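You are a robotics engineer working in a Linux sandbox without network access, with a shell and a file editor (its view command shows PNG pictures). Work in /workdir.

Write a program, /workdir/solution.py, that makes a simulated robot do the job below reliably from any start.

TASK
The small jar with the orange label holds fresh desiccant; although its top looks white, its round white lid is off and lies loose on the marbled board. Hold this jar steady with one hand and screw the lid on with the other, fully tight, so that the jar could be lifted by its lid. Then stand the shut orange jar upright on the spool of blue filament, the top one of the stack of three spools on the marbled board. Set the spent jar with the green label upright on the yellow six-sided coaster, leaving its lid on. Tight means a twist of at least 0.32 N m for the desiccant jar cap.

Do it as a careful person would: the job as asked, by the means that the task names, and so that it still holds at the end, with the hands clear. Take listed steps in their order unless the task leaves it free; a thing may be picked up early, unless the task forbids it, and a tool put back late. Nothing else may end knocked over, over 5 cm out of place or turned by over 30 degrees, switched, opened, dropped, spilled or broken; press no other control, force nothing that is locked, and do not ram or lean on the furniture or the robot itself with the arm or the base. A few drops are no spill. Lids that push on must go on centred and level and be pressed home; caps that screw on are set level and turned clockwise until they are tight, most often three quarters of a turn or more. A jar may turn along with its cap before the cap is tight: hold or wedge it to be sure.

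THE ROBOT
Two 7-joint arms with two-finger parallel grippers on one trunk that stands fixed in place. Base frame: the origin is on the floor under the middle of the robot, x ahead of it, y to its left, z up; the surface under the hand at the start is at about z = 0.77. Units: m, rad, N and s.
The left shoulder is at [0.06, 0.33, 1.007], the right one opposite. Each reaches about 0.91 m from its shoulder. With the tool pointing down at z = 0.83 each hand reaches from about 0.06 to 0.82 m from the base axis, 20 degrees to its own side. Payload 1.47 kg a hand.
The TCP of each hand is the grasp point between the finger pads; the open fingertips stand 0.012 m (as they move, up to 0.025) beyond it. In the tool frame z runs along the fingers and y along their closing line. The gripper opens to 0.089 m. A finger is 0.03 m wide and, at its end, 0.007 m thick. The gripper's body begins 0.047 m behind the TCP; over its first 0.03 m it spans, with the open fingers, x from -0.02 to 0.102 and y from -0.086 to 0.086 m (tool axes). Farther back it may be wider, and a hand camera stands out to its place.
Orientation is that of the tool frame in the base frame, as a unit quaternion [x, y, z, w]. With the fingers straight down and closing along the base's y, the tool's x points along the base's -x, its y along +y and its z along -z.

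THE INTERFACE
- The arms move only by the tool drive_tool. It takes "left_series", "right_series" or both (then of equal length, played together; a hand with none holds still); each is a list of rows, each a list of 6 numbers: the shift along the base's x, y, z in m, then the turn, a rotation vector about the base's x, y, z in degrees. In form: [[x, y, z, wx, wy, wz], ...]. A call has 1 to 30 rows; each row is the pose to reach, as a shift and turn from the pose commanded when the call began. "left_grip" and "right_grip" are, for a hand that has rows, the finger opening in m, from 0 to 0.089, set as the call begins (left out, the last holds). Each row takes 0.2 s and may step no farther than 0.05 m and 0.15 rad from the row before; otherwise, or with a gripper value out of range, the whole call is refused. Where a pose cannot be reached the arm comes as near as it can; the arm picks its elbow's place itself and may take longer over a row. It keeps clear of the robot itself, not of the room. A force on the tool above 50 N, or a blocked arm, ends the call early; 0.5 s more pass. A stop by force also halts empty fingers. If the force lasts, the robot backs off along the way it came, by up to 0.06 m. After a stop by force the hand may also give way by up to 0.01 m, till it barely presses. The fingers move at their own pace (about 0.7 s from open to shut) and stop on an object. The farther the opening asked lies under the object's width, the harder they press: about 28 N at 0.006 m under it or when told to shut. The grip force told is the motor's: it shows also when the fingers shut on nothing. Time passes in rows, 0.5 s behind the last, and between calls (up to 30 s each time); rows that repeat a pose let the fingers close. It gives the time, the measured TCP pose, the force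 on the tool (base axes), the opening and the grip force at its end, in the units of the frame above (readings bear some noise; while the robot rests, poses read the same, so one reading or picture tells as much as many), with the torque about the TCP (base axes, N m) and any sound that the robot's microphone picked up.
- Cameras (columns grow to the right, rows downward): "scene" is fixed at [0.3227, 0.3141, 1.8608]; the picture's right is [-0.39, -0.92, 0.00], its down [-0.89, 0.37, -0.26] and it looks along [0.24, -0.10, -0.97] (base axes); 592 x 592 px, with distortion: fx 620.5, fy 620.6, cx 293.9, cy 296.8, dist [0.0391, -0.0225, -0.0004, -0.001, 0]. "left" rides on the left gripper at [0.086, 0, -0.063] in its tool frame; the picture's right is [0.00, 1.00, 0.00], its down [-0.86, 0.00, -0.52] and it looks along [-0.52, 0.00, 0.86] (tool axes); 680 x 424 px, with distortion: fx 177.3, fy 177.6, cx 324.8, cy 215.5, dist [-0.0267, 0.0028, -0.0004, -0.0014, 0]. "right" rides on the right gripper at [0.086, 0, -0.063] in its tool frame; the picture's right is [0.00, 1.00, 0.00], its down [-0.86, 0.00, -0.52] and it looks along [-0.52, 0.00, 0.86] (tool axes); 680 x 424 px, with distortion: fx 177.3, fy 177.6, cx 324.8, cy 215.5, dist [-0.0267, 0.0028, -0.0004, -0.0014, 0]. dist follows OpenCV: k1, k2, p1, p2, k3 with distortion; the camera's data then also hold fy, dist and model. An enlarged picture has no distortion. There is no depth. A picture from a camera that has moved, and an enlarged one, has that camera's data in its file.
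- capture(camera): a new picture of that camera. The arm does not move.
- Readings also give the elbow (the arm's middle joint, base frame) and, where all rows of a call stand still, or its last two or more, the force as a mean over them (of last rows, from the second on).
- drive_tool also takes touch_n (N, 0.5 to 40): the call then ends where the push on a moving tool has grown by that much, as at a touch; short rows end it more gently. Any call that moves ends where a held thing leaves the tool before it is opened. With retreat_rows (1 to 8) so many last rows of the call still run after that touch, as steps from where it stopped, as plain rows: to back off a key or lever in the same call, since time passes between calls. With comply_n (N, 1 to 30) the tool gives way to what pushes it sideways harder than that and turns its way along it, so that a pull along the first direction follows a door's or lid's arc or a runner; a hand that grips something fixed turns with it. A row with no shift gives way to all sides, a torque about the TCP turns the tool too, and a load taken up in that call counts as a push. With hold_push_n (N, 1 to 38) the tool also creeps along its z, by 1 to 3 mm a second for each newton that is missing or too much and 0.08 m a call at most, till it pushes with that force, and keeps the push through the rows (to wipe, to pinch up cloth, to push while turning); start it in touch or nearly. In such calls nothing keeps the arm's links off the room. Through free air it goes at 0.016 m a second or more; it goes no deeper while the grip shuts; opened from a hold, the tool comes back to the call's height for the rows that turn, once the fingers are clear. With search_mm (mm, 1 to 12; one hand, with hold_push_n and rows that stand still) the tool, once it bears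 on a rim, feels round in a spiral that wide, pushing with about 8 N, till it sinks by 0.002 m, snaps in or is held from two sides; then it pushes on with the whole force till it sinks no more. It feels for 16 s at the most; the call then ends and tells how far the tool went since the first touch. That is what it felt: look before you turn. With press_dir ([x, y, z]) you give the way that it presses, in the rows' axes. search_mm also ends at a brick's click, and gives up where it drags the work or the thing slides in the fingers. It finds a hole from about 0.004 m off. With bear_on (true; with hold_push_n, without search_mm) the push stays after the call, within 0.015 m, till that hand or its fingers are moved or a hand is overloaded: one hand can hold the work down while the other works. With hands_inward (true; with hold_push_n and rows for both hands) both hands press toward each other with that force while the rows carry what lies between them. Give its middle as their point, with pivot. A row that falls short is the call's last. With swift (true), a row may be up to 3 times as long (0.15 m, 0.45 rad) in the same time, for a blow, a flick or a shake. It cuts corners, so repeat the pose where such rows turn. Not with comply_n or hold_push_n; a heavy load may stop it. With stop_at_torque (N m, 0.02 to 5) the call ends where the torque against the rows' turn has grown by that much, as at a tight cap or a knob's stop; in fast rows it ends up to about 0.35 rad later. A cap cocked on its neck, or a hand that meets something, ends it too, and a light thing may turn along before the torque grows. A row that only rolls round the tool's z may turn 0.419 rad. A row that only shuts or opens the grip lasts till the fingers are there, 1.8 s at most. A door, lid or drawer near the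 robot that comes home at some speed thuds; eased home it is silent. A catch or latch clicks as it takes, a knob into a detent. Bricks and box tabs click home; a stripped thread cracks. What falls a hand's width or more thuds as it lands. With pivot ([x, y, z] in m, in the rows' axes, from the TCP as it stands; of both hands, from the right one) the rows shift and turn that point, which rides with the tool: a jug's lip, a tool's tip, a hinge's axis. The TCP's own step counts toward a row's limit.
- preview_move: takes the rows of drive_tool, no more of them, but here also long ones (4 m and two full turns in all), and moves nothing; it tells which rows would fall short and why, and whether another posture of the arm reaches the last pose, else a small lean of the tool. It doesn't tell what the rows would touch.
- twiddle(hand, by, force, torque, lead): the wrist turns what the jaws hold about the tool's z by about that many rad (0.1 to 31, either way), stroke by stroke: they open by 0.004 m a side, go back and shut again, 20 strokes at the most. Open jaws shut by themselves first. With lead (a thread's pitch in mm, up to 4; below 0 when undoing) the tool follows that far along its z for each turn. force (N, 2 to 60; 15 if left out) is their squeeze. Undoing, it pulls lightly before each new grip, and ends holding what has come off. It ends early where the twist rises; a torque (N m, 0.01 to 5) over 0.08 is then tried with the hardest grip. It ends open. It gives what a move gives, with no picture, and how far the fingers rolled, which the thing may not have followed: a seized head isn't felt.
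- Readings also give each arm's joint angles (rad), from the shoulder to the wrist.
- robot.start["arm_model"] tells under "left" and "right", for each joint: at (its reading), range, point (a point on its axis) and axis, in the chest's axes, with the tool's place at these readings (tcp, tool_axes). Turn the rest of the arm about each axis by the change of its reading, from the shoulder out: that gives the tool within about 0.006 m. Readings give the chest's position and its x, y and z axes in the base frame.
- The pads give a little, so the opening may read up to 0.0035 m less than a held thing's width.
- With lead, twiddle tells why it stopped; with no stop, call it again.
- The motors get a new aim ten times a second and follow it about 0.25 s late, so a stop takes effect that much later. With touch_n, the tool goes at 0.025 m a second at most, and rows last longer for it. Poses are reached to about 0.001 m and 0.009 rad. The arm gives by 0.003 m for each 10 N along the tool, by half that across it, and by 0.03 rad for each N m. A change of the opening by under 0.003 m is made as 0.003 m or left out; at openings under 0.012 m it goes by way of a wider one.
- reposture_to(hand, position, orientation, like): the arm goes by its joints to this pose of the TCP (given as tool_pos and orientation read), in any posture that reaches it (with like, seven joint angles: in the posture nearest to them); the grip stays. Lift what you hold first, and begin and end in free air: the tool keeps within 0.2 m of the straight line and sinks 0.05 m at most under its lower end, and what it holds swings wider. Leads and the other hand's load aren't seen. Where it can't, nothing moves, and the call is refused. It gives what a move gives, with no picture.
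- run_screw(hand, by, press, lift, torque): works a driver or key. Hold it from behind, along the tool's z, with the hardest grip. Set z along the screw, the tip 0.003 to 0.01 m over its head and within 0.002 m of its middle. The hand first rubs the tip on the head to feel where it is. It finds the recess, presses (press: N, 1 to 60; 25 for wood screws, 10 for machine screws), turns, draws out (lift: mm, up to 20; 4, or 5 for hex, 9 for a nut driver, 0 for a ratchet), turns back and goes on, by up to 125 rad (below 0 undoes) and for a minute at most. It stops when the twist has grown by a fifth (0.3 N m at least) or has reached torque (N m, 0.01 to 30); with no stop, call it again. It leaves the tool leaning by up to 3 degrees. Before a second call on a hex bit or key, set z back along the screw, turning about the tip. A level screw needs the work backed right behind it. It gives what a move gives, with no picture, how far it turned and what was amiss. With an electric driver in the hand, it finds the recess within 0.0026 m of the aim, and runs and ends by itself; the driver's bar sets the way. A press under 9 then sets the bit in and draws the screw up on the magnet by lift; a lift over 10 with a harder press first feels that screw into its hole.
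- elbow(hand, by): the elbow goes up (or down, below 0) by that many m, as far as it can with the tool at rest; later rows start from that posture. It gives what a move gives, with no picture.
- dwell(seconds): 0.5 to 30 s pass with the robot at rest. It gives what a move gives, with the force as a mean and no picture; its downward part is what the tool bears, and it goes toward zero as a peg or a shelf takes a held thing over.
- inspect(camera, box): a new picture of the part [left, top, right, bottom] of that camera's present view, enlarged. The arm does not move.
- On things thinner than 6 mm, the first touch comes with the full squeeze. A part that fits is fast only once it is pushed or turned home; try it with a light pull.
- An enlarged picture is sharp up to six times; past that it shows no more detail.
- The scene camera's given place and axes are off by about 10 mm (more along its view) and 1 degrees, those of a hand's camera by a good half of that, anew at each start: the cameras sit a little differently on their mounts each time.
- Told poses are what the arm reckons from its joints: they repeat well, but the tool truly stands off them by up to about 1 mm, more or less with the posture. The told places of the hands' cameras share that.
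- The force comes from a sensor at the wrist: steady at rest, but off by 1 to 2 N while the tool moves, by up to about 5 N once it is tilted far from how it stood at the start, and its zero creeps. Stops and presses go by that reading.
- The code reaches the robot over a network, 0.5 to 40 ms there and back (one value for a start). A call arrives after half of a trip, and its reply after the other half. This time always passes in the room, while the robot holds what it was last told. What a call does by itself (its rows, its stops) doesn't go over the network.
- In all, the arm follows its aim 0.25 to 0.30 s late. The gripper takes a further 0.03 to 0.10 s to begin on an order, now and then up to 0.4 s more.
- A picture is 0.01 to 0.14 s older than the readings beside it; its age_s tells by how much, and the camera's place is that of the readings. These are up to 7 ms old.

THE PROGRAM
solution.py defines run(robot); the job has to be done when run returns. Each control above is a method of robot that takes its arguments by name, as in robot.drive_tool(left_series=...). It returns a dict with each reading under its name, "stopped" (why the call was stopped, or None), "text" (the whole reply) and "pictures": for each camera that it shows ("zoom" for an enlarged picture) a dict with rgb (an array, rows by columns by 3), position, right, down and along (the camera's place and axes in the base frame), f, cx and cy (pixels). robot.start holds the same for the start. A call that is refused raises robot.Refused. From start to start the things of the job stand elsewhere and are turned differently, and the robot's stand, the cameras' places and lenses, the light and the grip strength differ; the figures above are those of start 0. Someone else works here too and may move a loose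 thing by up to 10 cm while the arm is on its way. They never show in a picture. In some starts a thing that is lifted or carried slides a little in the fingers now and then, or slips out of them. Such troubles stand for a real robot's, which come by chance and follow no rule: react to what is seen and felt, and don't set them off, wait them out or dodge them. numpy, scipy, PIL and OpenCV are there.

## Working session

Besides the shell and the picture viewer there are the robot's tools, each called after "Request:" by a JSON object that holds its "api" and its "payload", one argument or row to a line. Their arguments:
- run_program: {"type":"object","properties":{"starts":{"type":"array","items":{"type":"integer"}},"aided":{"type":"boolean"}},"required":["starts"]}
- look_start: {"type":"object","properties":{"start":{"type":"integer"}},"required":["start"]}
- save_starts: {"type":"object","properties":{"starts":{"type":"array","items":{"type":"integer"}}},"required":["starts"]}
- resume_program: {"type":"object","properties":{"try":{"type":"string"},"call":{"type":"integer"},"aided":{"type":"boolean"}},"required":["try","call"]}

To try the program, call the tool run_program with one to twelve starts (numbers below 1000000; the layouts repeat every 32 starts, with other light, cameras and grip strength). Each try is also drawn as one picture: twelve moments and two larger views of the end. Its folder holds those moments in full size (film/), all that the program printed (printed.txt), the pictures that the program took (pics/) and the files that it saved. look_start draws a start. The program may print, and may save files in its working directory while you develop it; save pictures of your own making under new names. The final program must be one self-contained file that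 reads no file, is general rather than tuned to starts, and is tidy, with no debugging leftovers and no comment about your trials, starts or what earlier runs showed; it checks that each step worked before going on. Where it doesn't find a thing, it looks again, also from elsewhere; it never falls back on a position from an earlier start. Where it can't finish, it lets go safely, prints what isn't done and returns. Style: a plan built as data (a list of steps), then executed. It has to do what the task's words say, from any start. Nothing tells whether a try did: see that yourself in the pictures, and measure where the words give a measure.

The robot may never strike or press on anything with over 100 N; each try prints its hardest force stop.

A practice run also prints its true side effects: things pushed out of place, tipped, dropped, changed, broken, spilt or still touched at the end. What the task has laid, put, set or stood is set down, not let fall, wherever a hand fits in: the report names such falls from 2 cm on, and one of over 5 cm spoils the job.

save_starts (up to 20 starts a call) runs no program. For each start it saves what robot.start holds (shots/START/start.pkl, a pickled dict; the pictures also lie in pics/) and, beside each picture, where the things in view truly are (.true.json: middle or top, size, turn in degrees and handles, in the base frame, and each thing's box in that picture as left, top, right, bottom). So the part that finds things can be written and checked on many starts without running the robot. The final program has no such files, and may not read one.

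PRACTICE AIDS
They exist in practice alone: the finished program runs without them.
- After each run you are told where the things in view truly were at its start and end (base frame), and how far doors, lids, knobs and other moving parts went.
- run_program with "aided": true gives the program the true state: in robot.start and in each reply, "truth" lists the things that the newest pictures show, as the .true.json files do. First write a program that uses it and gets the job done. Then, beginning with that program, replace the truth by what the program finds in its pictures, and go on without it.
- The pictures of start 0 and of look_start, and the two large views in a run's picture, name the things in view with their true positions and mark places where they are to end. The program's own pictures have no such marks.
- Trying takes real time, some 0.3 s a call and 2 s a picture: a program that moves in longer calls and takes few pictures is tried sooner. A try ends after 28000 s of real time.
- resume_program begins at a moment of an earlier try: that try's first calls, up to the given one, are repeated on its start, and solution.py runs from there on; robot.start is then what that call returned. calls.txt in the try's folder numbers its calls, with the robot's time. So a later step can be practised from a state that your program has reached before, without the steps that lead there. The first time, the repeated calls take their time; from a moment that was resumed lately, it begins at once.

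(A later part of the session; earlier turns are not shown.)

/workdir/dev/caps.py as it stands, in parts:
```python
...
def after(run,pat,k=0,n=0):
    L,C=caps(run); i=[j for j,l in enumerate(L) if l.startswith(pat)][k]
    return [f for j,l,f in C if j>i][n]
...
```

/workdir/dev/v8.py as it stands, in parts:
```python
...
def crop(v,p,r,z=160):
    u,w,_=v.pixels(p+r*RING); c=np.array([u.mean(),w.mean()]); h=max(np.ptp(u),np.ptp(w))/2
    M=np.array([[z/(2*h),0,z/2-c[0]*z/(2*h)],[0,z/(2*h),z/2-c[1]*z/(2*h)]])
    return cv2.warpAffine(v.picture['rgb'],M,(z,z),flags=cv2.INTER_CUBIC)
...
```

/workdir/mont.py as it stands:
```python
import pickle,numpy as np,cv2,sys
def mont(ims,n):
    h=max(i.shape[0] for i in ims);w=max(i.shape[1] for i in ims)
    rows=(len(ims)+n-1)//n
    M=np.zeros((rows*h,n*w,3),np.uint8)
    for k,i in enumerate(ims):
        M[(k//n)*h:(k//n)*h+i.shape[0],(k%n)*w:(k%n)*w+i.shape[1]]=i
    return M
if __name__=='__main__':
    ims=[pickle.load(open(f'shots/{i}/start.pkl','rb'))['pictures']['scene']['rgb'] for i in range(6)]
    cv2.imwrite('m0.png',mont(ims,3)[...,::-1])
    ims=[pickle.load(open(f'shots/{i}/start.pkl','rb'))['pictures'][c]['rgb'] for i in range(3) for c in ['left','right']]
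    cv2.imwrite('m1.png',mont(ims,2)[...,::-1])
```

```bash
cd /workdir && cat src/d_job.py; cat dev/dbg.py; cat dev/ed.py dev/caps.py dev/lg.sh
```

```text
# ---------------------------------------------------------------------------------------------
# The job.

def at(x, y, height, heading, lean=0.0):
    return Pose(np.array([x, y, height], float), float(heading), float(lean))


LEFT_REST = at(0.42, 0.42, 0.38, -20)
LEFT_JOINTS = [-0.55, -0.3, 0.3, 1.8, 0.1, 1.6, 2.55]
RIGHT_REST = at(0.32, -0.03, 0.22, 90, 70)
RIGHT_JOINTS = [0.6, -0.5, 0.0, 2.8, 1.7, 0.8, -2.2]
LOOKOUTS = [at(0.41, 0.42, 0.26, -15, 20), at(0.46, 0.49, 0.25, -90), at(0.48, 0.40, 0.25, -170),
            at(0.70, 0.43, 0.37, -180, -28), at(0.43, 0.30, 0.23, -90, 20), at(0.44, 0.24, 0.24, -40)]
SPOOL_LOOKOUT = 3                          # the one of them from which the spool is seen from above
MORE_LOOKOUTS = [at(0.54, 0.34, 0.24, -30), at(0.52, 0.55, 0.24, -20), at(0.36, 0.50, 0.22, -90)]

WORK_ZONE = ((0.35, 0.25), (0.47, 0.37))   # where both arms can take their working postures
HOLD_HEADINGS = (90, 82, 98)
HOLD_LEAN, SCREW_LEAN, REACH_LEAN = 70, 25, 35
STROKE = 70                                # degrees that the lid is turned in one grip
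PITCH = 0.003                              # how far the lid sinks in one turn
SNUG, TIGHT, AIM = 0.15, 0.42, 0.55        # N m: where turning slows, the least accepted, the twist sought

HOVER = 0.105                              # height of the TCP at which the fingers clear the jars
JAR_GRIP = 0.035                           # height of the TCP over the foot of a held jar
LID_GRIP = 0.023                           # the same for the lid
CARRY = 0.04                               # height at which a jar's foot is carried
FINGERTIP = 0.018                          # how far the open fingers reach beyond the TCP
OPEN, AJAR, SHUT = 0.08, 0.072, 0.04       # finger openings
HELD = (0.051, 0.061)                      # finger openings on a jar or lid

Load = namedtuple("Load", "name depth origin")


class Job:
    """What is known, and the moves that the steps are made of."""

    def __init__(self, robot):
        self.rig = Rig(robot)
        self.left, self.right = self.rig.left, self.rig.right
        self.scene = None
        self.load = None
        self.surveyed = self.seated = self.tight = self.holding = self.checked = False

    # Looking ---------------------------------------------------------------------------------

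    def survey(self):
        """Look over the board from several sides; the first time, calibrate on its pattern too."""
        if self.scene is None:
            self.right.reposture(RIGHT_REST, RIGHT_JOINTS)
            self.left.reposture(LEFT_REST, LEFT_JOINTS)
        self.left.go(self.left.pose._replace(place=self.left.place * [1, 1, 0] + max(self.left.place[2], 0.25) * UP),
                     opening=0.089)
        shots = []
        for lookouts in (LOOKOUTS, MORE_LOOKOUTS):
            for pose in lookouts:
                self.left.go(pose)
                shots.append(self.rig.snap())
            if self.scene is None:
                self.rig.mount, self.rig.floor = calibrate(
                    lambda mount: [View(picture, mount) for picture, _ in shots], ZONE, TABLE_HEIGHT)
                self.scene = Scene([self.rig.view(*shot) for shot in shots], self.rig.floor)
            views = [self.rig.view(*shot) for shot in shots]
            self.scene.survey([views.pop(SPOOL_LOOKOUT)], views)
            things = self.scene.things
            if len(things) == 5 or set(NAMES) - set(things) == {"lid"} and things["orange"].face != OPEN_JAR:
                break
        self.surveyed, self.seated = True, self.tight

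    def look(self, name, enlarged=False):
        """A view of a thing from where the left hand is, without what the hand holds."""
        top = self.scene[name].top(self.scene.board)
        view = self.rig.view(*self.rig.snap(top + 1.6 * self.scene[name].face.outer * RING if enlarged else None))
        if self.load:
            held = Thing(self.scene[self.load.name].face, self.left.place - self.load.depth * UP)
            view.hide(held.corners(self.scene.board))
        return view

    def sight(self, name, slack=0.004):
        """Look at a thing again; True if it stands where it was thought to, else note its new place."""
        thing, view = self.scene[name], self.look(name)
        others = {*JARS, "lid"} - {name, self.load and self.load.name} if name in (*JARS, "lid") else ()
        for places, needed in ((square(thing.place, 0.008, 0.004), SURE),
                               (self.scene.beside(square(thing.place, 0.12, 0.004), others), SURE + 0.15)):
            (score, found), = self.scene.search([view], thing.face, places, thing.place[2])
            if score >= needed:
                if apart(found.place, thing.place) < slack:
                    return True
                thing.place = found.place
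                return False
        raise Trouble(f"{NAMES[name]} is no longer where it was")

    def measure(self, name, heading):
        """With the camera straight over a white top, set its place exactly; returns its height."""
        for _ in range(3):
            thing = self.scene[name]
            self.travel(self.over(thing.place, heading), AJAR)
            top, agreeing = measure_disc(self.look(name, True), thing.face, thing.top(self.scene.board))
            if agreeing > 0.6 and apart(top, thing.place) < 0.008:
                thing.place[:2] = top[:2]
                return top[2] - self.scene.board - thing.place[2]
            self.sight(name)
        raise Trouble(f"the outline of {NAMES[name]} is not clear")

    @staticmethod
    def over(place, heading):
        """The pose in which the camera is straight over a place."""
        return Pose(place * [1, 1, 0] + 0.086 * horizontal(heading) + (HOVER + 0.005) * UP, heading, 0.0)

    # Finding room ----------------------------------------------------------------------------

    def room_for(self, poses, opening, without=(), hand=None, load=None):
        """The least gap that a hand, with its load, leaves to the things around it in these poses."""
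        parts = [(hand or self.left).parts(pose, opening) for pose in poses]
        if load:
            parts += [[[*(pose.place - load.depth * UP), SHUT_JAR.outer]] for pose in poses]
        return room(np.vstack(parts), self.scene.posts(without))

    def best_heading(self, poses_for, opening, without, headings=range(-30, -215, -10), liked=-70):
        """The heading whose poses leave the most room and are in reach."""
        def merit(heading):
            return min(self.room_for(poses_for(heading), opening, without), 0.02) - 2e-5 * abs(heading - liked)

        for heading in sorted(headings, key=merit, reverse=True)[:8]:
            if merit(heading) > -0.003 and self.left.reaches(*poses_for(heading)):
                return float(heading)
        raise Trouble("there is no room for the hand")

    def travel(self, goal, opening=OPEN):
        """Go to a pose by the lowest way that keeps clear of everything."""
        start, load = self.left.pose, self.load
        without = (load.name,) if load else ()

        def gap(poses):
            return self.room_for(poses, self.left.width if load else opening, without, load=load)

        def lifted(pose, height):
            return shifted(pose, max(0, height - pose.place[2]) * UP)

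        def ways():
            yield [goal]
            if load:
                middle = blend(start, goal, 0.5)
                for radius, side in itertools.product((0.04, 0.08, 0.12), RING[::2]):
                    if self.scene.margin(middle.place + radius * side) > 0.04:
                        yield [shifted(middle, radius * side), goal]
            for height in (max(start.place[2], goal.place[2]), HOVER + 0.015, 0.2, 0.32):
                yield [lifted(start, height), lifted(goal, height), goal]

        needed = min(0.012, gap([start]), gap([goal])) - 0.002
        for way in ways():
            legs = list(zip([start] + way, way))
            if gap([blend(a, b, part) for a, b in legs for part in np.linspace(0, 1, 16)]) >= needed:
                for a, b in legs:
                    if b is goal or np.linalg.norm(a.place - b.place) > 0.002 or abs(a.heading - b.heading) > 1:
                        self.left.go(b, 0.025 if load else 0.04, None if load else opening)
                        self.check_load()
                return
        raise Trouble("there is no free way for the hand")

    def hover(self, name, pose_for, opening=OPEN, slack=0.004):
        """Go to a pose that depends on a thing's place, following the thing if it has been moved."""
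        for _ in range(4):
            pose = pose_for(self.scene[name].place)
            self.travel(pose, opening)
            if self.sight(name, slack):
                return pose
        raise Trouble(f"{NAMES[name]} does not stay in one place")

    # Taking and setting down -----------------------------------------------------------------

    def check_load(self):
        if self.load and not HELD[0] < self.left.width < HELD[1]:
            raise Trouble(f"{NAMES[self.load.name]} is not in the hand")

    def take(self, name, depth, lift):
        """Shut the fingers on a thing whose foot is this deep under the TCP, and lift it."""
        self.left.grip(SHUT)
        self.load = Load(name, depth, self.left.pose)
        self.check_load()
        self.left.go(shifted(self.left.pose, lift * UP), 0.01)
        self.check_load()

    def take_jar(self, name, lean=0.0, headings=range(-30, -215, -10)):
        def above(place):
            def poses(heading):
                return [Pose(place + height * UP, heading, lean) for height in (HOVER, JAR_GRIP)]
            return poses(self.best_heading(poses, OPEN, (name,), headings))[0]

        pose = self.hover(name, above, slack=0.005)
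        self.left.creep(shifted(pose, (JAR_GRIP - HOVER) * UP))
        self.take(name, JAR_GRIP, CARRY)

    def set_down(self, pose):
        """Lower the load till it bears on something, at about this pose."""
        if not self.left.feel(shifted(pose, -0.012 * UP)):
            raise Trouble(f"nothing is there to bear {NAMES[self.load.name]}")
        self.check_load()

    def let_go(self, foot):
        """Open the fingers on a load whose foot now is at this height, and rise clear of it."""
        thing, pose = self.scene[self.load.name], self.left.pose
        thing.place = np.array([*pose.place[:2], foot])
        self.load = None
        self.left.grip(AJAR)
        self.left.go(shifted(pose, (foot + HOVER - pose.place[2]) * UP), 0.015)

    def landing(self, place, ahead=0.0):
        """Poses for setting the held jar down: some way past the place, over it, and on it."""
        def poses(heading):
            down = Pose(place + JAR_GRIP * UP, heading, 0.0)
            return [shifted(down, CARRY * UP + ahead * horizontal(heading)), shifted(down, CARRY * UP), down]

        return poses(self.best_heading(poses, AJAR, (self.load.name, "coaster"), liked=self.left.pose.heading))

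    def recover(self):
        """Put back what is held, let go, and take both hands up."""
        self.surveyed = False
        if self.load and HELD[0] < self.left.width < HELD[1]:
            try:
                self.travel(shifted(self.load.origin, 0.02 * UP))
                self.left.feel(shifted(self.load.origin, -0.012 * UP))
            except Trouble:
                self.left.feel(self.left.pose._replace(place=self.left.place * [1, 1, 0]))
        self.load = None
        self.left.grip(max(AJAR, self.left.width))
        self.back_off()

    def back_off(self):
        """Take the open left hand up and away from the jar, then the right hand off it."""
        pose = self.left.pose
        if pose.place[2] < 0.2:
            away = self.left.rotation.apply([0, 0, -0.05 if self.holding else 0.0])
            self.left.go(shifted(pose, away), 0.015)
            self.left.go(shifted(pose, away * [1, 1, 0] + max(away[2], HOVER + 0.02 - pose.place[2]) * UP), 0.02)
        if self.holding:
            pose = self.right.pose
            self.right.grip(OPEN)
            back = shifted(pose, -0.08 * horizontal(pose.heading) + 0.015 * UP)
            self.right.go(back, 0.015)
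            self.right.go(back._replace(place=back.place * [1, 1, 0] + 0.15 * UP))
            self.right.go(RIGHT_REST)
            self.holding = False

    # The work place --------------------------------------------------------------------------

    @staticmethod
    def holding_pose(place, heading, back=0.006):
        return Pose(place * [1, 1, 0] - back * horizontal(heading) + 0.026 * UP, float(heading), HOLD_LEAN)

    def screwing_pose(self, place, heading):
        """The pose that grips the lid of a jar at a place, with the fingertips clear of the jar's body."""
        pose = Pose(place * [1, 1, 0] + 0.0555 * UP, float(heading), SCREW_LEAN)
        return shifted(pose, -self.left.attitude(pose).apply([0.007, 0, 0.02]))

    def work_room(self, place):
        """The room for holding, shutting and taking away a jar at a place, and the holder's heading."""
        without = ("orange", "lid")
        away = max(self.room_for([Pose(place + JAR_GRIP * UP, heading, REACH_LEAN)], OPEN, without)
                   for heading in range(-60, -170, -20))
        options = []
        for heading in HOLD_HEADINGS:
            holding = [self.holding_pose(place, heading, back) for back in (0.006, 0.04, 0.08)]
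            turning = [self.screwing_pose(place, heading - 180 + turn * STROKE) for turn in np.linspace(-0.5, 0.5, 5)]
            options.append((min(self.room_for(holding, OPEN, without, self.right) - 0.005, away, 0.015,
                                self.room_for(turning, AJAR, without), self.scene.margin(place) - 0.035), heading))
        return max(options, key=lambda option: option[0])

    def jar_has_room(self):
        if self.tight or "orange" not in self.scene.things:
            return self.tight
        place = self.scene["orange"].place
        inside = np.all((place[:2] > np.array(WORK_ZONE[0]) - 0.005) & (place[:2] < np.array(WORK_ZONE[1]) + 0.005))
        return inside and self.work_room(place)[0] >= 0.007

    def move_jar_to_work_place(self):
        def merit(place):
            beside = room(np.array([[*place, SHUT_JAR.outer]]), self.scene.posts(("orange",)))
            return (min(self.work_room(place)[0], beside - 0.01) + 0.05 * min(self.scene.margin(place), 0.1)
                    - 0.02 * apart(place, self.scene["orange"].place))

        place = max(grid(*WORK_ZONE, 0, 0.02).reshape(-1, 3), key=merit)
        self.take_jar("orange")
        _, above, down = self.landing(place)
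        self.travel(above)
        self.set_down(down)
        self.let_go(0.0)
        self.sight("orange")

    # The lid ---------------------------------------------------------------------------------

    def set_lid(self):
        """Lay the lid on the neck, and see from above that it has sunk into its seat."""
        jar = self.scene["orange"]
< truncated lines 297-322 >
...pose, (FINGERTIP - 0.008 - HOVER) * UP))
        felt = self.left.place[2] - FINGERTIP
        if not touched or abs(self.rig.floor + felt - self.scene.board) > 0.006:
            raise Trouble("the fingers did not come down on the board beside the lid")
        self.rig.floor += felt
        self.left.go(shifted(pose, (LID_GRIP - HOVER) * UP))
        self.take("lid", LID_GRIP, 0.02)

    def retake_lid(self):
        jar = self.scene["orange"]
        foot = jar.face.height - LID.height
        pose = Pose(jar.place + HOVER * UP, self.left.pose.heading, 0.0)
        self.travel(pose, AJAR)
        self.left.creep(shifted(pose, (foot + LID_GRIP - HOVER) * UP))
        self.scene.things["lid"] = Thing(LID, jar.place + foot * UP)
        jar.face = OPEN_JAR
        self.take("lid", LID_GRIP, 0.025)

    def lay_lid(self):
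        heading = self.left.pose.heading
        self.measure("orange", heading)
        jar = self.scene["orange"]
        seat = Pose(jar.place + (SEATED_JAR.height - LID.height + LID_GRIP) * UP, round(heading), 0.0)
        self.left.go(shifted(seat, 0.028 * UP), 0.02)
        self.left.settle(shifted(seat, 0.022 * UP))
        self.set_down(seat)
        self.let_go(0.0)
        del self.scene.things["lid"]
        jar.face = SEATED_JAR

    def lid_height(self):
        """Measure how high the top of the lid stands that lies on the orange jar."""
        jar = self.scene["orange"]
        heading = self.best_heading(lambda heading: [self.over(jar.place, heading)], AJAR, (),
                                    liked=self.left.pose.heading)
        jar.face = LID._replace(height=self.measure("orange", heading))
        return jar.face.height

    def hold_jar(self, heading):
        """Grip the jar's body from the side, just over the board, while the left hand watches."""
        place = self.scene["orange"].place
        watching = self.screwing_pose(place, heading - 180)
        self.travel(shifted(watching, self.left.attitude(watching).apply([0, 0, -0.07])), AJAR)
        ready = self.holding_pose(place, heading, 0.08)
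        self.holding = True
        self.right.go(shifted(ready, 0.11 * UP), opening=OPEN)
        self.check_jar_stayed()
        self.right.go(shifted(ready, 0.05 * UP), 0.02)
        if not self.right.feel(shifted(ready, -0.012 * UP)) or self.right.place[2] > 0.029:
            raise Trouble("the right hand did not come down on the board")
        rise = (self.right.place[2] + 0.003 - ready.place[2]) * UP
        self.right.go(shifted(ready, rise))
        self.check_jar_stayed()
        self.right.creep(shifted(self.holding_pose(place, heading), rise))
        self.right.grip(SHUT)
        if not HELD[0] < self.right.width < HELD[1]:
            raise Trouble("the right hand has not got the jar")
        self.check_jar_stayed()

    def check_jar_stayed(self):
        if not self.sight("orange", 0.006):
            raise Trouble("the orange jar has been moved")

    def moments(self):
        """The clockwise twist about the jar's axis as each of the wrists feels it."""
        axis = self.scene["orange"].place
        return np.array([sign * (hand.read("ft_torque") + np.cross(hand.place - axis, hand.read("wrist_force")))[2]
                         for hand, sign in ((self.left, 1), (self.right, -1))])

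    def turn_lid(self, angle, rate, **options):
        """Turn the gripped lid clockwise about the jar's axis, following the thread."""
        count = int(np.ceil(angle / rate))
        parts = [min(1, (k + 1) / count) for k in range(count + 1)]
        pivot = (self.scene["orange"].place - self.left.place) * [1, 1, 0]
        return self.left.drive([[0, 0, -PITCH * angle / 360 * part, 0, 0, -angle * part] for part in parts],
                               pivot=pivot.tolist(), **options)

    def stroke(self, first, last, twists):
        """Grip the lid and turn it from one heading toward another, noting the twists on the way."""
        self.left.grip(0.068)
        self.left.settle(self.screwing_pose(self.scene["orange"].place, first))
        zero = self.moments()
        self.left.grip(SHUT)
        if not HELD[0] < self.left.width < HELD[1]:
            raise Trouble("the left hand has not got the lid")
        self.left.drive([[0, 0, -0.0012, 0, 0, 0]])
        while self.left.pose.heading > last + 2 and not self.is_tight(twists):
            if max(twists[-5:], default=0) >= SNUG:
                self.turn_lid(3, 3)
            elif self.turn_lid(self.left.pose.heading - last, 4, stop_at_torque=SNUG):
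                twists.append(SNUG)
                continue
            twists.append(min(self.moments() - zero))
        return first - self.left.pose.heading

    @staticmethod
    def is_tight(twists):
        """Whether the twist has reached its aim, or stays high while a grip slips."""
        return max(twists, default=0) >= AIM or len(twists) > 8 and min(twists[-8:]) >= TIGHT

    def screw_lid(self):
        """Hold the jar and turn the lid till both wrists feel it tight; then see that it has gone down."""
        heading = self.work_room(self.scene["orange"].place)[1]
        self.hold_jar(heading)
        turned, twists = 0.0, []
        while turned < 720 and not self.is_tight(twists):
            turned += self.stroke(heading - 180 + STROKE / 2, heading - 180 - STROKE / 2, twists)
        self.left.grip(AJAR)
        self.back_off()
        if not self.is_tight(twists) or self.lid_height() > (SHUT_JAR.height + SEATED_JAR.height) / 2 + 0.0005:
            raise Trouble("the lid has not taken the thread")
        self.tight = True
        print(f"the lid is tight after {turned:.0f} degrees, at {max(twists):.2f} N m")

    # The jars' last places -------------------------------------------------------------------

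    def orange_is_on_spool(self):
        things = self.scene.things
        return self.tight and "orange" in things and things["orange"].place[2] > SPOOLS.height / 2

    def stand_on_spool(self):
        """Stand the jar on the top flange, on the near side of the hub's hole."""
        def above(place, back=0.027):
            heading = np.degrees(np.arctan2(place[1] - 0.33, place[0] - 0.06)) - 15
            return Pose(place - back * horizontal(heading) + (SPOOLS.height + JAR_GRIP + CARRY) * UP,
                        heading, REACH_LEAN)

        before = above(self.scene["spool"].place, 0.17)
        self.take_jar("orange", REACH_LEAN, range(-60, -170, -10))
        self.travel(before)
        pose = self.hover("spool", above, slack=0.01)
        self.set_down(shifted(pose, -CARRY * UP))
        self.let_go(SPOOLS.height)
        self.sight("orange", 0.01)
        self.left.go(shifted(before, (HOVER - JAR_GRIP - CARRY) * UP))

    def green_is_on_coaster(self):
        things = self.scene.things
        return {"green", "coaster"} <= set(things) and apart(things["green"].place, things["coaster"].place) < 0.008

    def set_on_coaster(self):
        """Carry the jar past the coaster for a clear look at it, then set the jar inside its rim."""
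        coaster = self.scene["coaster"]
        self.take_jar("green")
        for _ in range(3):
            heading = self.hover("coaster", lambda place: self.landing(place, 0.065)[0], slack=0.0025).heading
            down = Pose(coaster.place + JAR_GRIP * UP, heading, 0.0)
            self.travel(shifted(down, CARRY * UP))
            if self.sight("coaster", 0.012):
                break
        else:
            raise Trouble("the coaster does not stay in one place")
        self.set_down(down)
        self.let_go(0.003)
        self.measure("green", heading)

    def check_result(self):
        self.survey()
        self.left.go(LEFT_REST)
        self.checked = self.orange_is_on_spool() and self.green_is_on_coaster()


# ---------------------------------------------------------------------------------------------
# The plan: what to do, how, how to tell that it is done, and whether it needs the step before.

Step = namedtuple("Step", "words act is_done follows")

PLAN = [
    Step("find the things", Job.survey, lambda job: job.surveyed, False),
    Step("stand the orange jar where both hands can work", Job.move_jar_to_work_place, Job.jar_has_room, False),
    Step("set the lid on the orange jar", Job.set_lid, lambda job: job.seated, True),
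    Step("hold the orange jar and screw its lid tight", Job.screw_lid, lambda job: job.tight, True),
    Step("stand the orange jar on the blue spool", Job.stand_on_spool, Job.orange_is_on_spool, True),
    Step("set the green jar on the coaster", Job.set_on_coaster, Job.green_is_on_coaster, False),
    Step("clear the hands and check the result", Job.check_result, lambda job: job.checked, False),
]
MOST_TRIES = 3


def next_step(job, tries):
    """The first step that is not done and can still be tried."""
    blocked = False
    for step in PLAN:
        if step.is_done(job):
            blocked = False
        elif tries[step] >= MOST_TRIES * (3 if step is PLAN[0] else 1) or (blocked and step.follows):
            if step is PLAN[0]:
                return None
            blocked = True
        else:
            return step
    return None


def run(robot):
    job, tries = Job(robot), dict.fromkeys(PLAN, 0)
    while step := next_step(job, tries):
        tries[step] += 1
        try:
            step.act(job)
        except (Trouble, robot.Refused) as trouble:
            print(f"{step.words}: {trouble}")
            try:
                job.recover()
            except (Trouble, robot.Refused) as trouble:
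                print(f"while letting go: {trouble}")
    undone = [step.words for step in PLAN if not (job.scene and step.is_done(job))]
    print("not done: " + "; ".join(undone) if undone else "all done")


# ---- development logging (not part of the final program)
import time as _time, pickle as _pk
_LOG=open('log.txt','w'); _TR={}; _SURV=[]
np.set_printoptions(precision=4,suppress=True,linewidth=220)
def _log(*a): print(*a,file=_LOG,flush=True)
def _truth(r):
    t=r.get('truth')
    if t is None: return
    if isinstance(t,dict): t=t.get('things',[])
    _TR['now']=[(x['name'][-3:],[round(1000*c) for c in x['centre']],x.get('yaw'),x.get('tilt')) for x in t if 'desicc' in x['name'] or 'coaster' in x['name']]
class _Spy:
    def __init__(s,r): s._r=r; s.n=0
    def __getattr__(s,k):
        f=getattr(s._r,k)
        if k in('start','Refused') or not callable(f): return f
        def g(**a):
            s.n+=1
            try: r=f(**a)
            except s._r.Refused as e:
                _log('  #%d'%s.n,k,'REFUSED',e); raise
            _truth(r)
            if k=='preview_move':
                if 'every row' not in r['text']: _log('  #%d'%s.n,'preview',r['text'][:200].replace('\n',' '))
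            elif 't' in r:
                h=a.get('hand') or ('left' if 'left_series' in a else 'right')
                o={x:y for x,y in a.items() if 'series' not in x and x not in('pivot','position','orientation','like')}
                known=('t:','left_','right_','chest','left joints','right joints','stopped')
                extra=[x[:150] for x in r['text'].split('\n') if x and not x.startswith(known)]
                _log('  #%d t%.1f'%(s.n,r['t']),h[0],r[h+'_tool_pos'],'w',r[h+'_gripper_width'],'F',r[h+'_wrist_force'],'Tz',r['left_ft_torque'][2],r['right_ft_torque'][2],o,(r['stopped'] or '')[:110],extra or '', 'q',np.round(r[h+'_joint angles'],1).tolist())
            elif k=='capture': _log('  #%d'%s.n,'cap',_TR.get('now',''))
            return r
        return g
def _wrap(cls,name,show=True):
    f=getattr(cls,name)
    def g(self,*a,**k):
        _log('>',name,*[x for x in a if isinstance(x,(str,float,int,np.ndarray))])
        try: r=f(self,*a,**k)
        except Trouble as e:
            _log('!',name,e); raise
        if r is not None: _log('<',name,r)
        if name=='survey' and cls is Job: _log('things',{n:(t.place.round(4).tolist(),t.face.height) for n,t in self.scene.things.items()},'mount',self.rig.mount,'board',self.scene.board)
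        if name in('measure','sight'): _log('  place',self.scene.things[a[0]].place)
        return r
    setattr(cls,name,g)
for _n in 'survey sight measure best_heading take let_go recover move_jar_to_work_place set_lid screw_lid stand_on_spool set_on_coaster check_result hold_jar stroke lid_height'.split(): _wrap(Job,_n)
PLAN=[s._replace(act=getattr(Job,s.act.__name__)) for s in PLAN]
_search=Scene.search
def _s(self,views,face,guesses,foot=0.0,number=1):
    r=_search(self,views,face,guesses,foot,number); _log('  search h%.3f'%face.height,[(round(float(sc),2),t.place.round(3).tolist()) for sc,t in r]); return r
Scene.search=_s
_ssurvey=Scene.survey
def _ss(self,far,views):
    _SURV.append(1)
    _pk.dump(dict(board=self.board,views=[({**v.picture,'rgb':cv2.imencode('.png',v.picture['rgb'])[1]},v.origin,v.axes,cv2.imencode('.png',v.hidden)[1]) for v in far+views],truth=_TR.get('now')),open('survey%d.pkl'%len(_SURV),'wb'))
    return _ssurvey(self,far,views)
Scene.survey=_ss
_ls=label_shares
def label_shares(views,top):
    r=_ls(views,top); _log('  label',top.round(3),{k:round(float(x),2) for k,x in r.items()}); return r
_mo=Job.moments
def _m(self):
    r=_mo(self); _log('  moments',r.round(3),round(self.left.pose.heading,1)); return r
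Job.moments=_m
_md=measure_disc
def measure_disc(view,face,top):
    r=_md(view,face,top); _log('  disc',r[0],round(r[1],2)); return r
_run=run
def run(robot):
    t=_time.time(); spy=_Spy(robot); _truth(robot.start)
    try: _run(spy)
    finally: print('calls',spy.n,'real',round(_time.time()-t))
def sub(path, old, new, count=1):
    s=open(path).read()
    assert old in s, (path, old[:60])
    open(path,'w').write(s.replace(old,new,count))
def between(path, a, b, new):
    s=open(path).read(); i=s.index(a); j=s.index(b,i)
    open(path,'w').write(s[:i]+new+s[j:])
V,S,A,J='src/a_vision.py','src/b_scene.py','src/c_arm.py','src/d_job.py'
import sys,re,glob,json; sys.path.insert(0,'.')
from mont import mont
from PIL import Image
import numpy as np
def caps(run):
    """(line number, log line, file) of each capture"""
    L=open(f'runs/{run}/log.txt').read().split('\n')
    F=sorted(f for f in glob.glob(f'runs/{run}/pics/*_left.png') if '000_' not in f)
    C=[(i,l) for i,l in enumerate(L) if re.match(r'  #\d+ cap',l)]
    return L,[(i,l,f) for (i,l),f in zip(C,F)]
def after(run,pat,k=0,n=0):
    L,C=caps(run); i=[j for j,l in enumerate(L) if l.startswith(pat)][k]
    return [f for j,l,f in C if j>i][n]
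def show(fs,c=2,out='m0.png'): Image.fromarray(mont([np.array(Image.open(f).convert('RGB')) for f in fs],c)).save(out)
#!/bin/sh
# usage: lg.sh run from to
sed -n "$2,$3p" runs/$1/log.txt | sed -e 's/ q \[.*//' -e 's/; the commanded.*//' -e 's/stopped in row//' -e 's/the force on the tool changed by as much as was asked/TOUCH/' -e "s/[][',()]//g" -e 's/ *{} *$//' | grep -v '^[<>] \(sight\|best_heading\) [a-z0]' | grep -v '^  place' | cut -c1-${W:-150}
```

```bash
cd /workdir && sed -n 288,326p src/d_job.py; ls runs | tail -20; ls runs/015_start16 runs/015_start16/pics | head -80; df -h . | tail -1
```

```text
        self.set_down(down)
        self.let_go(0.0)
        self.sight("orange")

    # The lid ---------------------------------------------------------------------------------

    def set_lid(self):
        """Lay the lid on the neck, and see from above that it has sunk into its seat."""
        jar = self.scene["orange"]
        if "lid" in self.scene.things or jar.face == OPEN_JAR:
            jar.face = OPEN_JAR
            self.take_lid()
            self.lay_lid()
        elif self.lid_height() > SEATED_JAR.height + 0.002:
            self.retake_lid()
            self.lay_lid()
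        self.seated = self.lid_height() <= SEATED_JAR.height + 0.002

    def lid_heading(self, lid, height):
        jar = self.scene["orange"].place

        def poses(heading):
            return [self.over(lid, heading), Pose(lid * [1, 1, 0] + height * UP, heading, 0.0), self.over(jar, heading)]

        return self.best_heading(poses, AJAR, ("lid",) if height < 0.05 else ("lid", "orange"))

    def take_lid(self):
        def above(place):
            heading = self.lid_heading(place, LID_GRIP)
            self.measure("lid", heading)
            return Pose(self.scene["lid"].place + HOVER * UP, heading, 0.0)

        pose = self.hover("lid", above, AJAR)
        self.left.go(shifted(pose, (0.075 - HOVER) * UP), 0.015)
        touched = self.left.feel(shifted(pose, (FINGERTIP - 0.008 - HOVER) * UP))
        felt = self.left.place[2] - FINGERTIP
        if not touched or abs(self.rig.floor + felt - self.scene.board) > 0.006:
            raise Trouble("the fingers did not come down on the board beside the lid")
        self.rig.floor += felt
012_start13
012_start14
012_start15
012_start8
012_start9
013_start21
013_start30
014_start12
015_start16
015_start17
015_start18
015_start19
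015_start20
015_start21
015_start22
015_start23
015_start24
015_start25
015_start27
015_start30
runs/015_start16:
calls.txt
film
film.png
log.txt
pics
printed.txt
solution.py
survey1.pkl
survey2.pkl
survey3.pkl

runs/015_start16/pics:
000_left.json
000_left.png
000_right.json
000_right.png
000_scene.json
000_scene.png
006_left.json
006_left.png
009_left.json
009_left.png
011_left.json
011_left.png
014_left.json
014_left.png
016_left.json
016_left.png
019_left.json
019_left.png
023_left.json
023_left.png
034_left.json
034_left.png
037_left.json
037_left.png
038_zoom.json
038_zoom.png
041_left.json
041_left.png
050_left.json
050_left.png
051_zoom.json
051_zoom.png
060_left.json
060_left.png
061_zoom.json
061_zoom.png
065_left.json
065_left.png
070_left.json
070_left.png
074_left.json
074_left.png
121_left.json
121_left.png
122_zoom.json
122_zoom.png
125_left.json
125_left.png
133_left.json
133_left.png
137_left.json
137_left.png
142_left.json
142_left.png
148_left.json
148_left.png
151_left.json
151_left.png
155_left.json
155_left.png
158_left.json
158_left.png
167_left.json
167_left.png
169_left.json
169_left.png
171_left.json
/dev/vda        252G  2.9G   79G   4% /
```

```bash
cd /workdir && grep -n '^[>!]' runs/015_start16/log.txt | grep -v 'sight\|best_head' | tail -32; echo; grep -n '^[>!]' runs/015_start19/log.txt | grep -v 'sight\|best_head' | tail -40
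```

```text
31:> move_jar_to_work_place
41:> take orange 0.035 0.04
48:> let_go 0.0
56:> set_lid
59:> measure lid -70.0
74:> take lid 0.023 0.02
77:> measure orange -70.04990291730496
86:> let_go 0.0
89:> lid_height
92:> measure orange -70.0
99:> screw_lid
100:> hold_jar 90
123:> stroke -55.0 -125.0
132:> stroke -55.0 -125.0
142:> stroke -55.0 -125.0
152:> stroke -55.0 -125.0
180:> lid_height
183:> measure orange -110.0
190:> stand_on_spool
200:> take orange 0.035 0.04
211:> let_go 0.198
220:> set_on_coaster
230:> take green 0.035 0.04
265:! set_on_coaster the coaster does not stay in one place
266:> recover
272:> survey
300:> set_on_coaster
310:> take green 0.035 0.04
328:> let_go 0.003
331:> measure green -70.0
337:> check_result
338:> survey

31:> set_lid
34:> measure lid -70.0
49:> take lid 0.023 0.02
52:> measure orange -70.04924279189396
61:> let_go 0.0
64:> lid_height
67:> measure orange -70.0
74:> screw_lid
75:> hold_jar 90
98:> stroke -55.0 -125.0
107:> stroke -55.0 -125.0
117:> stroke -55.0 -125.0
126:> stroke -55.0 -125.0
152:> lid_height
155:> measure orange -110.0
162:> stand_on_spool
172:> take orange 0.035 0.04
176:! stand_on_spool stopped in row 4 (left hand): the held thing left the tool; the commanded pose is now the measured one
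177:> recover
181:> survey
209:> stand_on_spool
219:> take orange 0.035 0.04
230:> let_go 0.198
238:! stand_on_spool the orange jar is no longer where it was
239:> recover
241:> survey
288:> stand_on_spool
289:! stand_on_spool the orange jar is not to be seen
290:> recover
292:> survey
339:> set_on_coaster
349:> take green 0.035 0.04
367:> let_go 0.003
370:> measure green -70.0
376:> check_result
377:> survey
425:> check_result
426:> survey
474:> check_result
475:> survey
```

```bash
cd /workdir && W=210 dev/lg.sh 015_start16 220 272; echo; W=210 dev/lg.sh 015_start19 162 240; cat runs/015_start19/printed.txt
```

```text
> set_on_coaster
< best_heading -70.0
  #116 t174.5 l 0.5006 0.4194 0.891 w 0.0799 F 0.1 0.1 0.3 Tz 0.0 -0.15 {left_grip: 0.08}  
  #117 cap jar 782 388 1013 -75.0 0 jar 500 420 815 -90.0 0 ter 466 554 789 -173.0 0 cap 500 420 842 -90.0 0 cap 782 388 1040 131.0 0
  search h0.062 0.93 0.5 0.419 0.0
< sight True
  #118 t178.1 l 0.4992 0.4216 0.8215 w 0.0799 F 0.0 -0.1 0.1 Tz 0.01 -0.14 {touch_n: 5}  
> take green 0.035 0.04
  #119 t179.3 l 0.4992 0.4216 0.8217 w 0.0581 F -0.2 -0.3 0.5 Tz 0.0 -0.16 {left_grip: 0.04}  
  #120 t181.0 l 0.4994 0.4216 0.8621 w 0.0576 F 0.0 0.2 0.8 Tz 0.0 -0.14
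< best_heading -70.0
  #122 t182.5 l 0.488 0.4937 0.8626 w 0.0576 F 0.1 -0.4 2.7 Tz -0.01 -0.15
  #123 cap jar 782 388 1013 -75.0 0 jar 488 493 815 -94.0 0 ter 465 561 789 -174.0 0 cap 488 493 842 -94.0 0
  search h0.007 0.89 0.463 0.561 0.0
< sight False
< best_heading -70.0
  #125 t183.5 l 0.4863 0.4993 0.8625 w 0.0576 F 0.5 -1.0 5.6 Tz 0.0 -0.15
  #126 cap jar 782 388 1013 -75.0 0 jar 487 498 815 -94.0 0 ter 463 566 789 -175.0 0 cap 486 498 842 -94.0 0
  search h0.007 0.88 0.462 0.566 0.0
< sight False
< best_heading -70.0
  #128 t184.6 l 0.4847 0.5047 0.8625 w 0.0576 F 0.5 -2.2 7.2 Tz 0.02 -0.16
  #129 cap jar 782 388 1013 -75.0 0 jar 485 503 815 -94.0 0 ter 462 571 789 -176.0 0 cap 485 503 842 -94.0 0
  search h0.007 0.88 0.46 0.572 0.0
< sight False
< best_heading -70.0
  #131 t185.7 l 0.4831 0.5103 0.8628 w 0.0576 F 0.8 -2.8 8.7 Tz 0.04 -0.16
  #132 cap jar 782 388 1013 -75.0 0 jar 483 509 815 -94.0 0 ter 461 577 789 -177.0 0 cap 483 509 842 -94.0 0
  search h0.007 0.89 0.459 0.577 0.0
< sight False
! set_on_coaster the coaster does not stay in one place
> recover
  #133 t187.3 l 0.504 0.4299 0.8558 w 0.0571 F -1.5 7.7 30.9 Tz -0.07 -0.16
  #134 t188.2 l 0.5042 0.4302 0.8558 w 0.0571 F -0.2 -0.3 1.5 Tz 0.01 -0.16 {touch_n: 3}  2 left hand: TOUCH
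  #135 t189.2 l 0.505 0.4295 0.8556 w 0.072 F -0.1 0.4 0.0 Tz 0.0 -0.16 {left_grip: 0.072}  
  #136 t190.1 l 0.5047 0.4296 0.8555 w 0.072 F 0.1 0.2 -0.1 Tz 0.0 -0.15
  #137 t191.5 l 0.5049 0.4301 0.9114 w 0.072 F 0.0 0.3 -0.1 Tz 0.0 -0.16
> survey

> stand_on_spool
< best_heading -130.0
  #88 t127.6 l 0.4257 0.2719 0.8911 w 0.08 F -0.2 -0.3 0.1 Tz 0.03 0.02 {left_grip: 0.08}  
  #89 cap jar 426 272 815 -137.0 0 jar 550 420 815 -90.0 0 ter 427 406 789 3.0 0 cap 426 272 842 8.0 0 cap 550 420 842 -90.0 0
  search h0.062 0.79 0.425 0.27 -0.0
< sight True
  #90 t131.4 l 0.4265 0.2704 0.8208 w 0.08 F 0.0 0.0 0.3 Tz 0.04 0.02 {touch_n: 5}  
> take orange 0.035 0.04
  #91 t133.0 l 0.4264 0.2705 0.8208 w 0.0572 F -0.3 0.2 0.2 Tz 0.05 0.06 {left_grip: 0.04}  
  #92 t134.7 l 0.4262 0.2703 0.8603 w 0.0572 F 0.0 0.2 -0.9 Tz 0.04 0.02
  #93 t136.1 l 0.4872 0.3031 0.9049 w 0.04 F 0.2 0.5 0.3 Tz 0.03 0.04 {}  4 left hand: the held thing left the tool
! stand_on_spool  4 left hand: the held thing left the tool
> recover
  #94 t137.3 l 0.4872 0.3029 0.9045 w 0.072 F 0.1 0.3 0.3 Tz 0.02 0.04 {left_grip: 0.072}  
  #95 t138.3 l 0.4872 0.3029 0.9046 w 0.072 F 0.3 0.1 0.1 Tz 0.01 0.04
  #96 t139.2 l 0.4873 0.303 0.9113 w 0.072 F 0.2 -0.1 0.1 Tz 0.01 0.03
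> survey
  #97 t140.8 l 0.4868 0.3036 1.0359 w 0.0888 F 0.2 0.1 0.0 Tz 0.01 0.05 {left_grip: 0.089}  
  #98 t144.2 l 0.4099 0.4197 1.0454 w 0.0888 F 0.3 0.0 0.2 Tz -0.02 0.03
  #99 cap jar 447 284 815 -133.0 0 jar 550 420 815 -90.0 0 ter 427 406 789 3.0 0 cap 550 420 842 -90.0 0 cap 447 284 842 12.0 0
  #100 t147.4 l 0.4607 0.4901 1.0366 w 0.0888 F 0.0 -0.1 0.4 Tz 0.0 -0.01
  #101 cap jar 447 284 815 -133.0 0 jar 550 420 815 -90.0 0 ter 427 406 789 3.0 0 cap 550 420 842 -90.0 0 cap 447 284 842 12.0 0
  #102 t150.6 l 0.4796 0.3998 1.0361 w 0.0888 F 0.3 0.3 0.1 Tz 0.0 0.01
  #103 cap jar 447 284 815 -133.0 0 jar 550 420 815 -90.0 0 ter 427 406 789 3.0 0 cap 550 420 842 -90.0 0 cap 447 284 842 12.0 0
  #104 t152.9 l 0.7001 0.4301 1.1567 w 0.0888 F 0.2 0.1 0.0 Tz -0.03 -0.02
  #105 cap jar 447 284 815 -133.0 0 jar 550 420 815 -90.0 0 ter 427 406 789 3.0 0 cap 550 420 842 -90.0 0 cap 447 284 842 12.0 0
  #106 t156.7 l 0.4304 0.3005 1.015 w 0.0888 F 0.2 0.2 0.2 Tz 0.0 0.0
  #107 cap jar 447 284 815 -133.0 0 jar 550 420 815 -90.0 0 ter 427 406 789 3.0 0 cap 447 284 842 12.0 0 cap 550 420 842 -90.0 0
  #108 t159.1 l 0.4394 0.2393 1.0262 w 0.0888 F 0.1 0.1 -0.1 Tz 0.0 0.0
  #109 cap jar 447 284 815 -133.0 0 jar 550 420 815 -90.0 0 ter 427 406 789 3.0 0 cap 447 284 842 12.0 0 cap 550 420 842 -90.0 0
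  search h0.198 0.94 0.863 0.381 -0.0
  search h0.059 0.56 0.55 0.417 0.0 0.53 0.445 0.279 0.0
  search h0.062 0.93 0.55 0.419 0.0 0.79 0.446 0.283 -0.0
  search h0.071 0.58 0.545 0.42 0.0 0.59 0.446 0.288 0.0
  label 0.55  0.417 0.846 {orange: 0.0 green: 0.39}
  label 0.445 0.279 0.846 {orange: 0.28 green: 0.0}
  label 0.55  0.419 0.849 {orange: 0.0 green: 0.47}
  label 0.446 0.283 0.849 {orange: 0.28 green: 0.0}
  label 0.545 0.42  0.858 {orange: 0.0 green: 0.41}
  label 0.446 0.288 0.858 {orange: 0.27 green: 0.0}
  search h0.062 0.53 0.926 0.338 0.198
  search h0.007 0.95 0.427 0.405 0.0
  search h0.012 0.34 0.722 0.359 0.0
things {spool: 0.8626 0.3812 -0.0 0.198 orange: 0.4464 0.2828 -0.0 0.062 green: 0.5499 0.419 0.0 0.062 coaster: 0.4273 0.4054 0.0 0.007} mount  0.0019 -0.      0.0007 -0.0034 -0.0037  0.0049 board 0.78717213920
> stand_on_spool
< best_heading -130.0
  #111 t167.7 l 0.4464 0.2832 0.8913 w 0.08 F 0.1 0.0 0.6 Tz 0.03 0.02 {left_grip: 0.08}  
  #112 cap jar 447 284 815 -133.0 0 jar 550 420 815 -90.0 0 ter 427 406 789 3.0 0 cap 447 284 842 12.0 0 cap 550 420 842 -90.0 0
  search h0.062 0.82 0.446 0.281 -0.0
< sight True
  #113 t171.5 l 0.4469 0.2825 0.8208 w 0.08 F 0.2 0.0 0.4 Tz 0.03 0.02 {touch_n: 5}  
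> take orange 0.035 0.04
  #114 t172.7 l 0.4468 0.2825 0.8207 w 0.0572 F -0.1 0.1 0.5 Tz 0.04 0.03 {left_grip: 0.04}  
  #115 t174.4 l 0.4462 0.2822 0.8606 w 0.0553 F 0.2 -0.1 0.2 Tz 0.01 0.01
  #116 t178.6 l 0.697 0.4147 1.0593 w 0.0553 F 0.4 0.3 -0.8 Tz -0.06 0.01
  #117 t180.6 l 0.8354 0.3872 1.0585 w 0.0553 F 0.4 0.2 -1.2 Tz -0.04 0.03
  #118 cap jar 826 389 1024 -16.0 25 jar 550 420 815 -90.0 0 ter 427 406 789 3.0 0 cap 815 392 1049 125.0 25
  search h0.198 0.9 0.865 0.38 -0.0
< sight True
  #119 t181.7 l 0.8355 0.3872 1.0567 w 0.0553 F 0.5 -0.1 0.3 Tz -0.02 0.02 {touch_n: 3}  3 left hand: TOUCH
> let_go 0.198
  #120 t182.7 l 0.8355 0.3872 1.0567 w 0.072 F 0.4 -0.1 0.0 Tz -0.02 0.0 {left_grip: 0.072}  
  #121 t184.0 l 0.8356 0.3871 1.0889 w 0.072 F 0.3 -0.2 0.1 Tz 0.0 0.02
  #122 cap jar 875 380 1005 -11.0 64 jar 550 420 815 -90.0 0 ter 427 406 789 3.0 0 cap 898 377 1017 112.0 64
  search h0.062 0.0 0.844 0.387 0.198
  search h0.062 0.44 0.824 0.466 0.198
! sight the orange jar is no longer where it was
! stand_on_spool the orange jar is no longer where it was
> recover
  #123 t184.9 l 0.8355 0.3869 1.089 w 0.072 F 0.4 0.0 0.2 Tz -0.02 0.01 {left_grip: 0.072}  
the lid is tight after 264 degrees, at 0.56 N m
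stand the orange jar on the blue spool: stopped in row 4 (left hand): the held thing left the tool; the commanded pose is now the measured one
stand the orange jar on the blue spool: the orange jar is no longer where it was
stand the orange jar on the blue spool: the orange jar is not to be seen
not done: stand the orange jar on the blue spool; clear the hands and check the result
calls 233 real 3142
```

```bash
cd /workdir && grep -c 'left the tool' runs/*/log.txt | grep -v ':0'; cat > /tmp/t1.py <<'E'
import sys; sys.path.insert(0,'dev'); sys.path.insert(0,'.')
from caps import *
fs=[after('015_start21','> take lid'),after('015_start18','> take lid'),after('015_start21','> take green'),after('015_start16','> take green'),
    after('015_start21','> take orange',-1),after('015_start19','> take orange',-1),after('015_start22','> take orange',-1),after('015_start23','> take green'),after('015_start24','> take orange',-1)]
ims=[np.array(Image.open(f).convert('RGB').crop((205,130,445,350)).resize((480,440),Image.BICUBIC)) for f in fs]
Image.fromarray(mont(ims,3)).save('m0.png')
E
python3 /tmp/t1.py
```

```text
runs/011_start3/log.txt:3
runs/015_start19/log.txt:2
```

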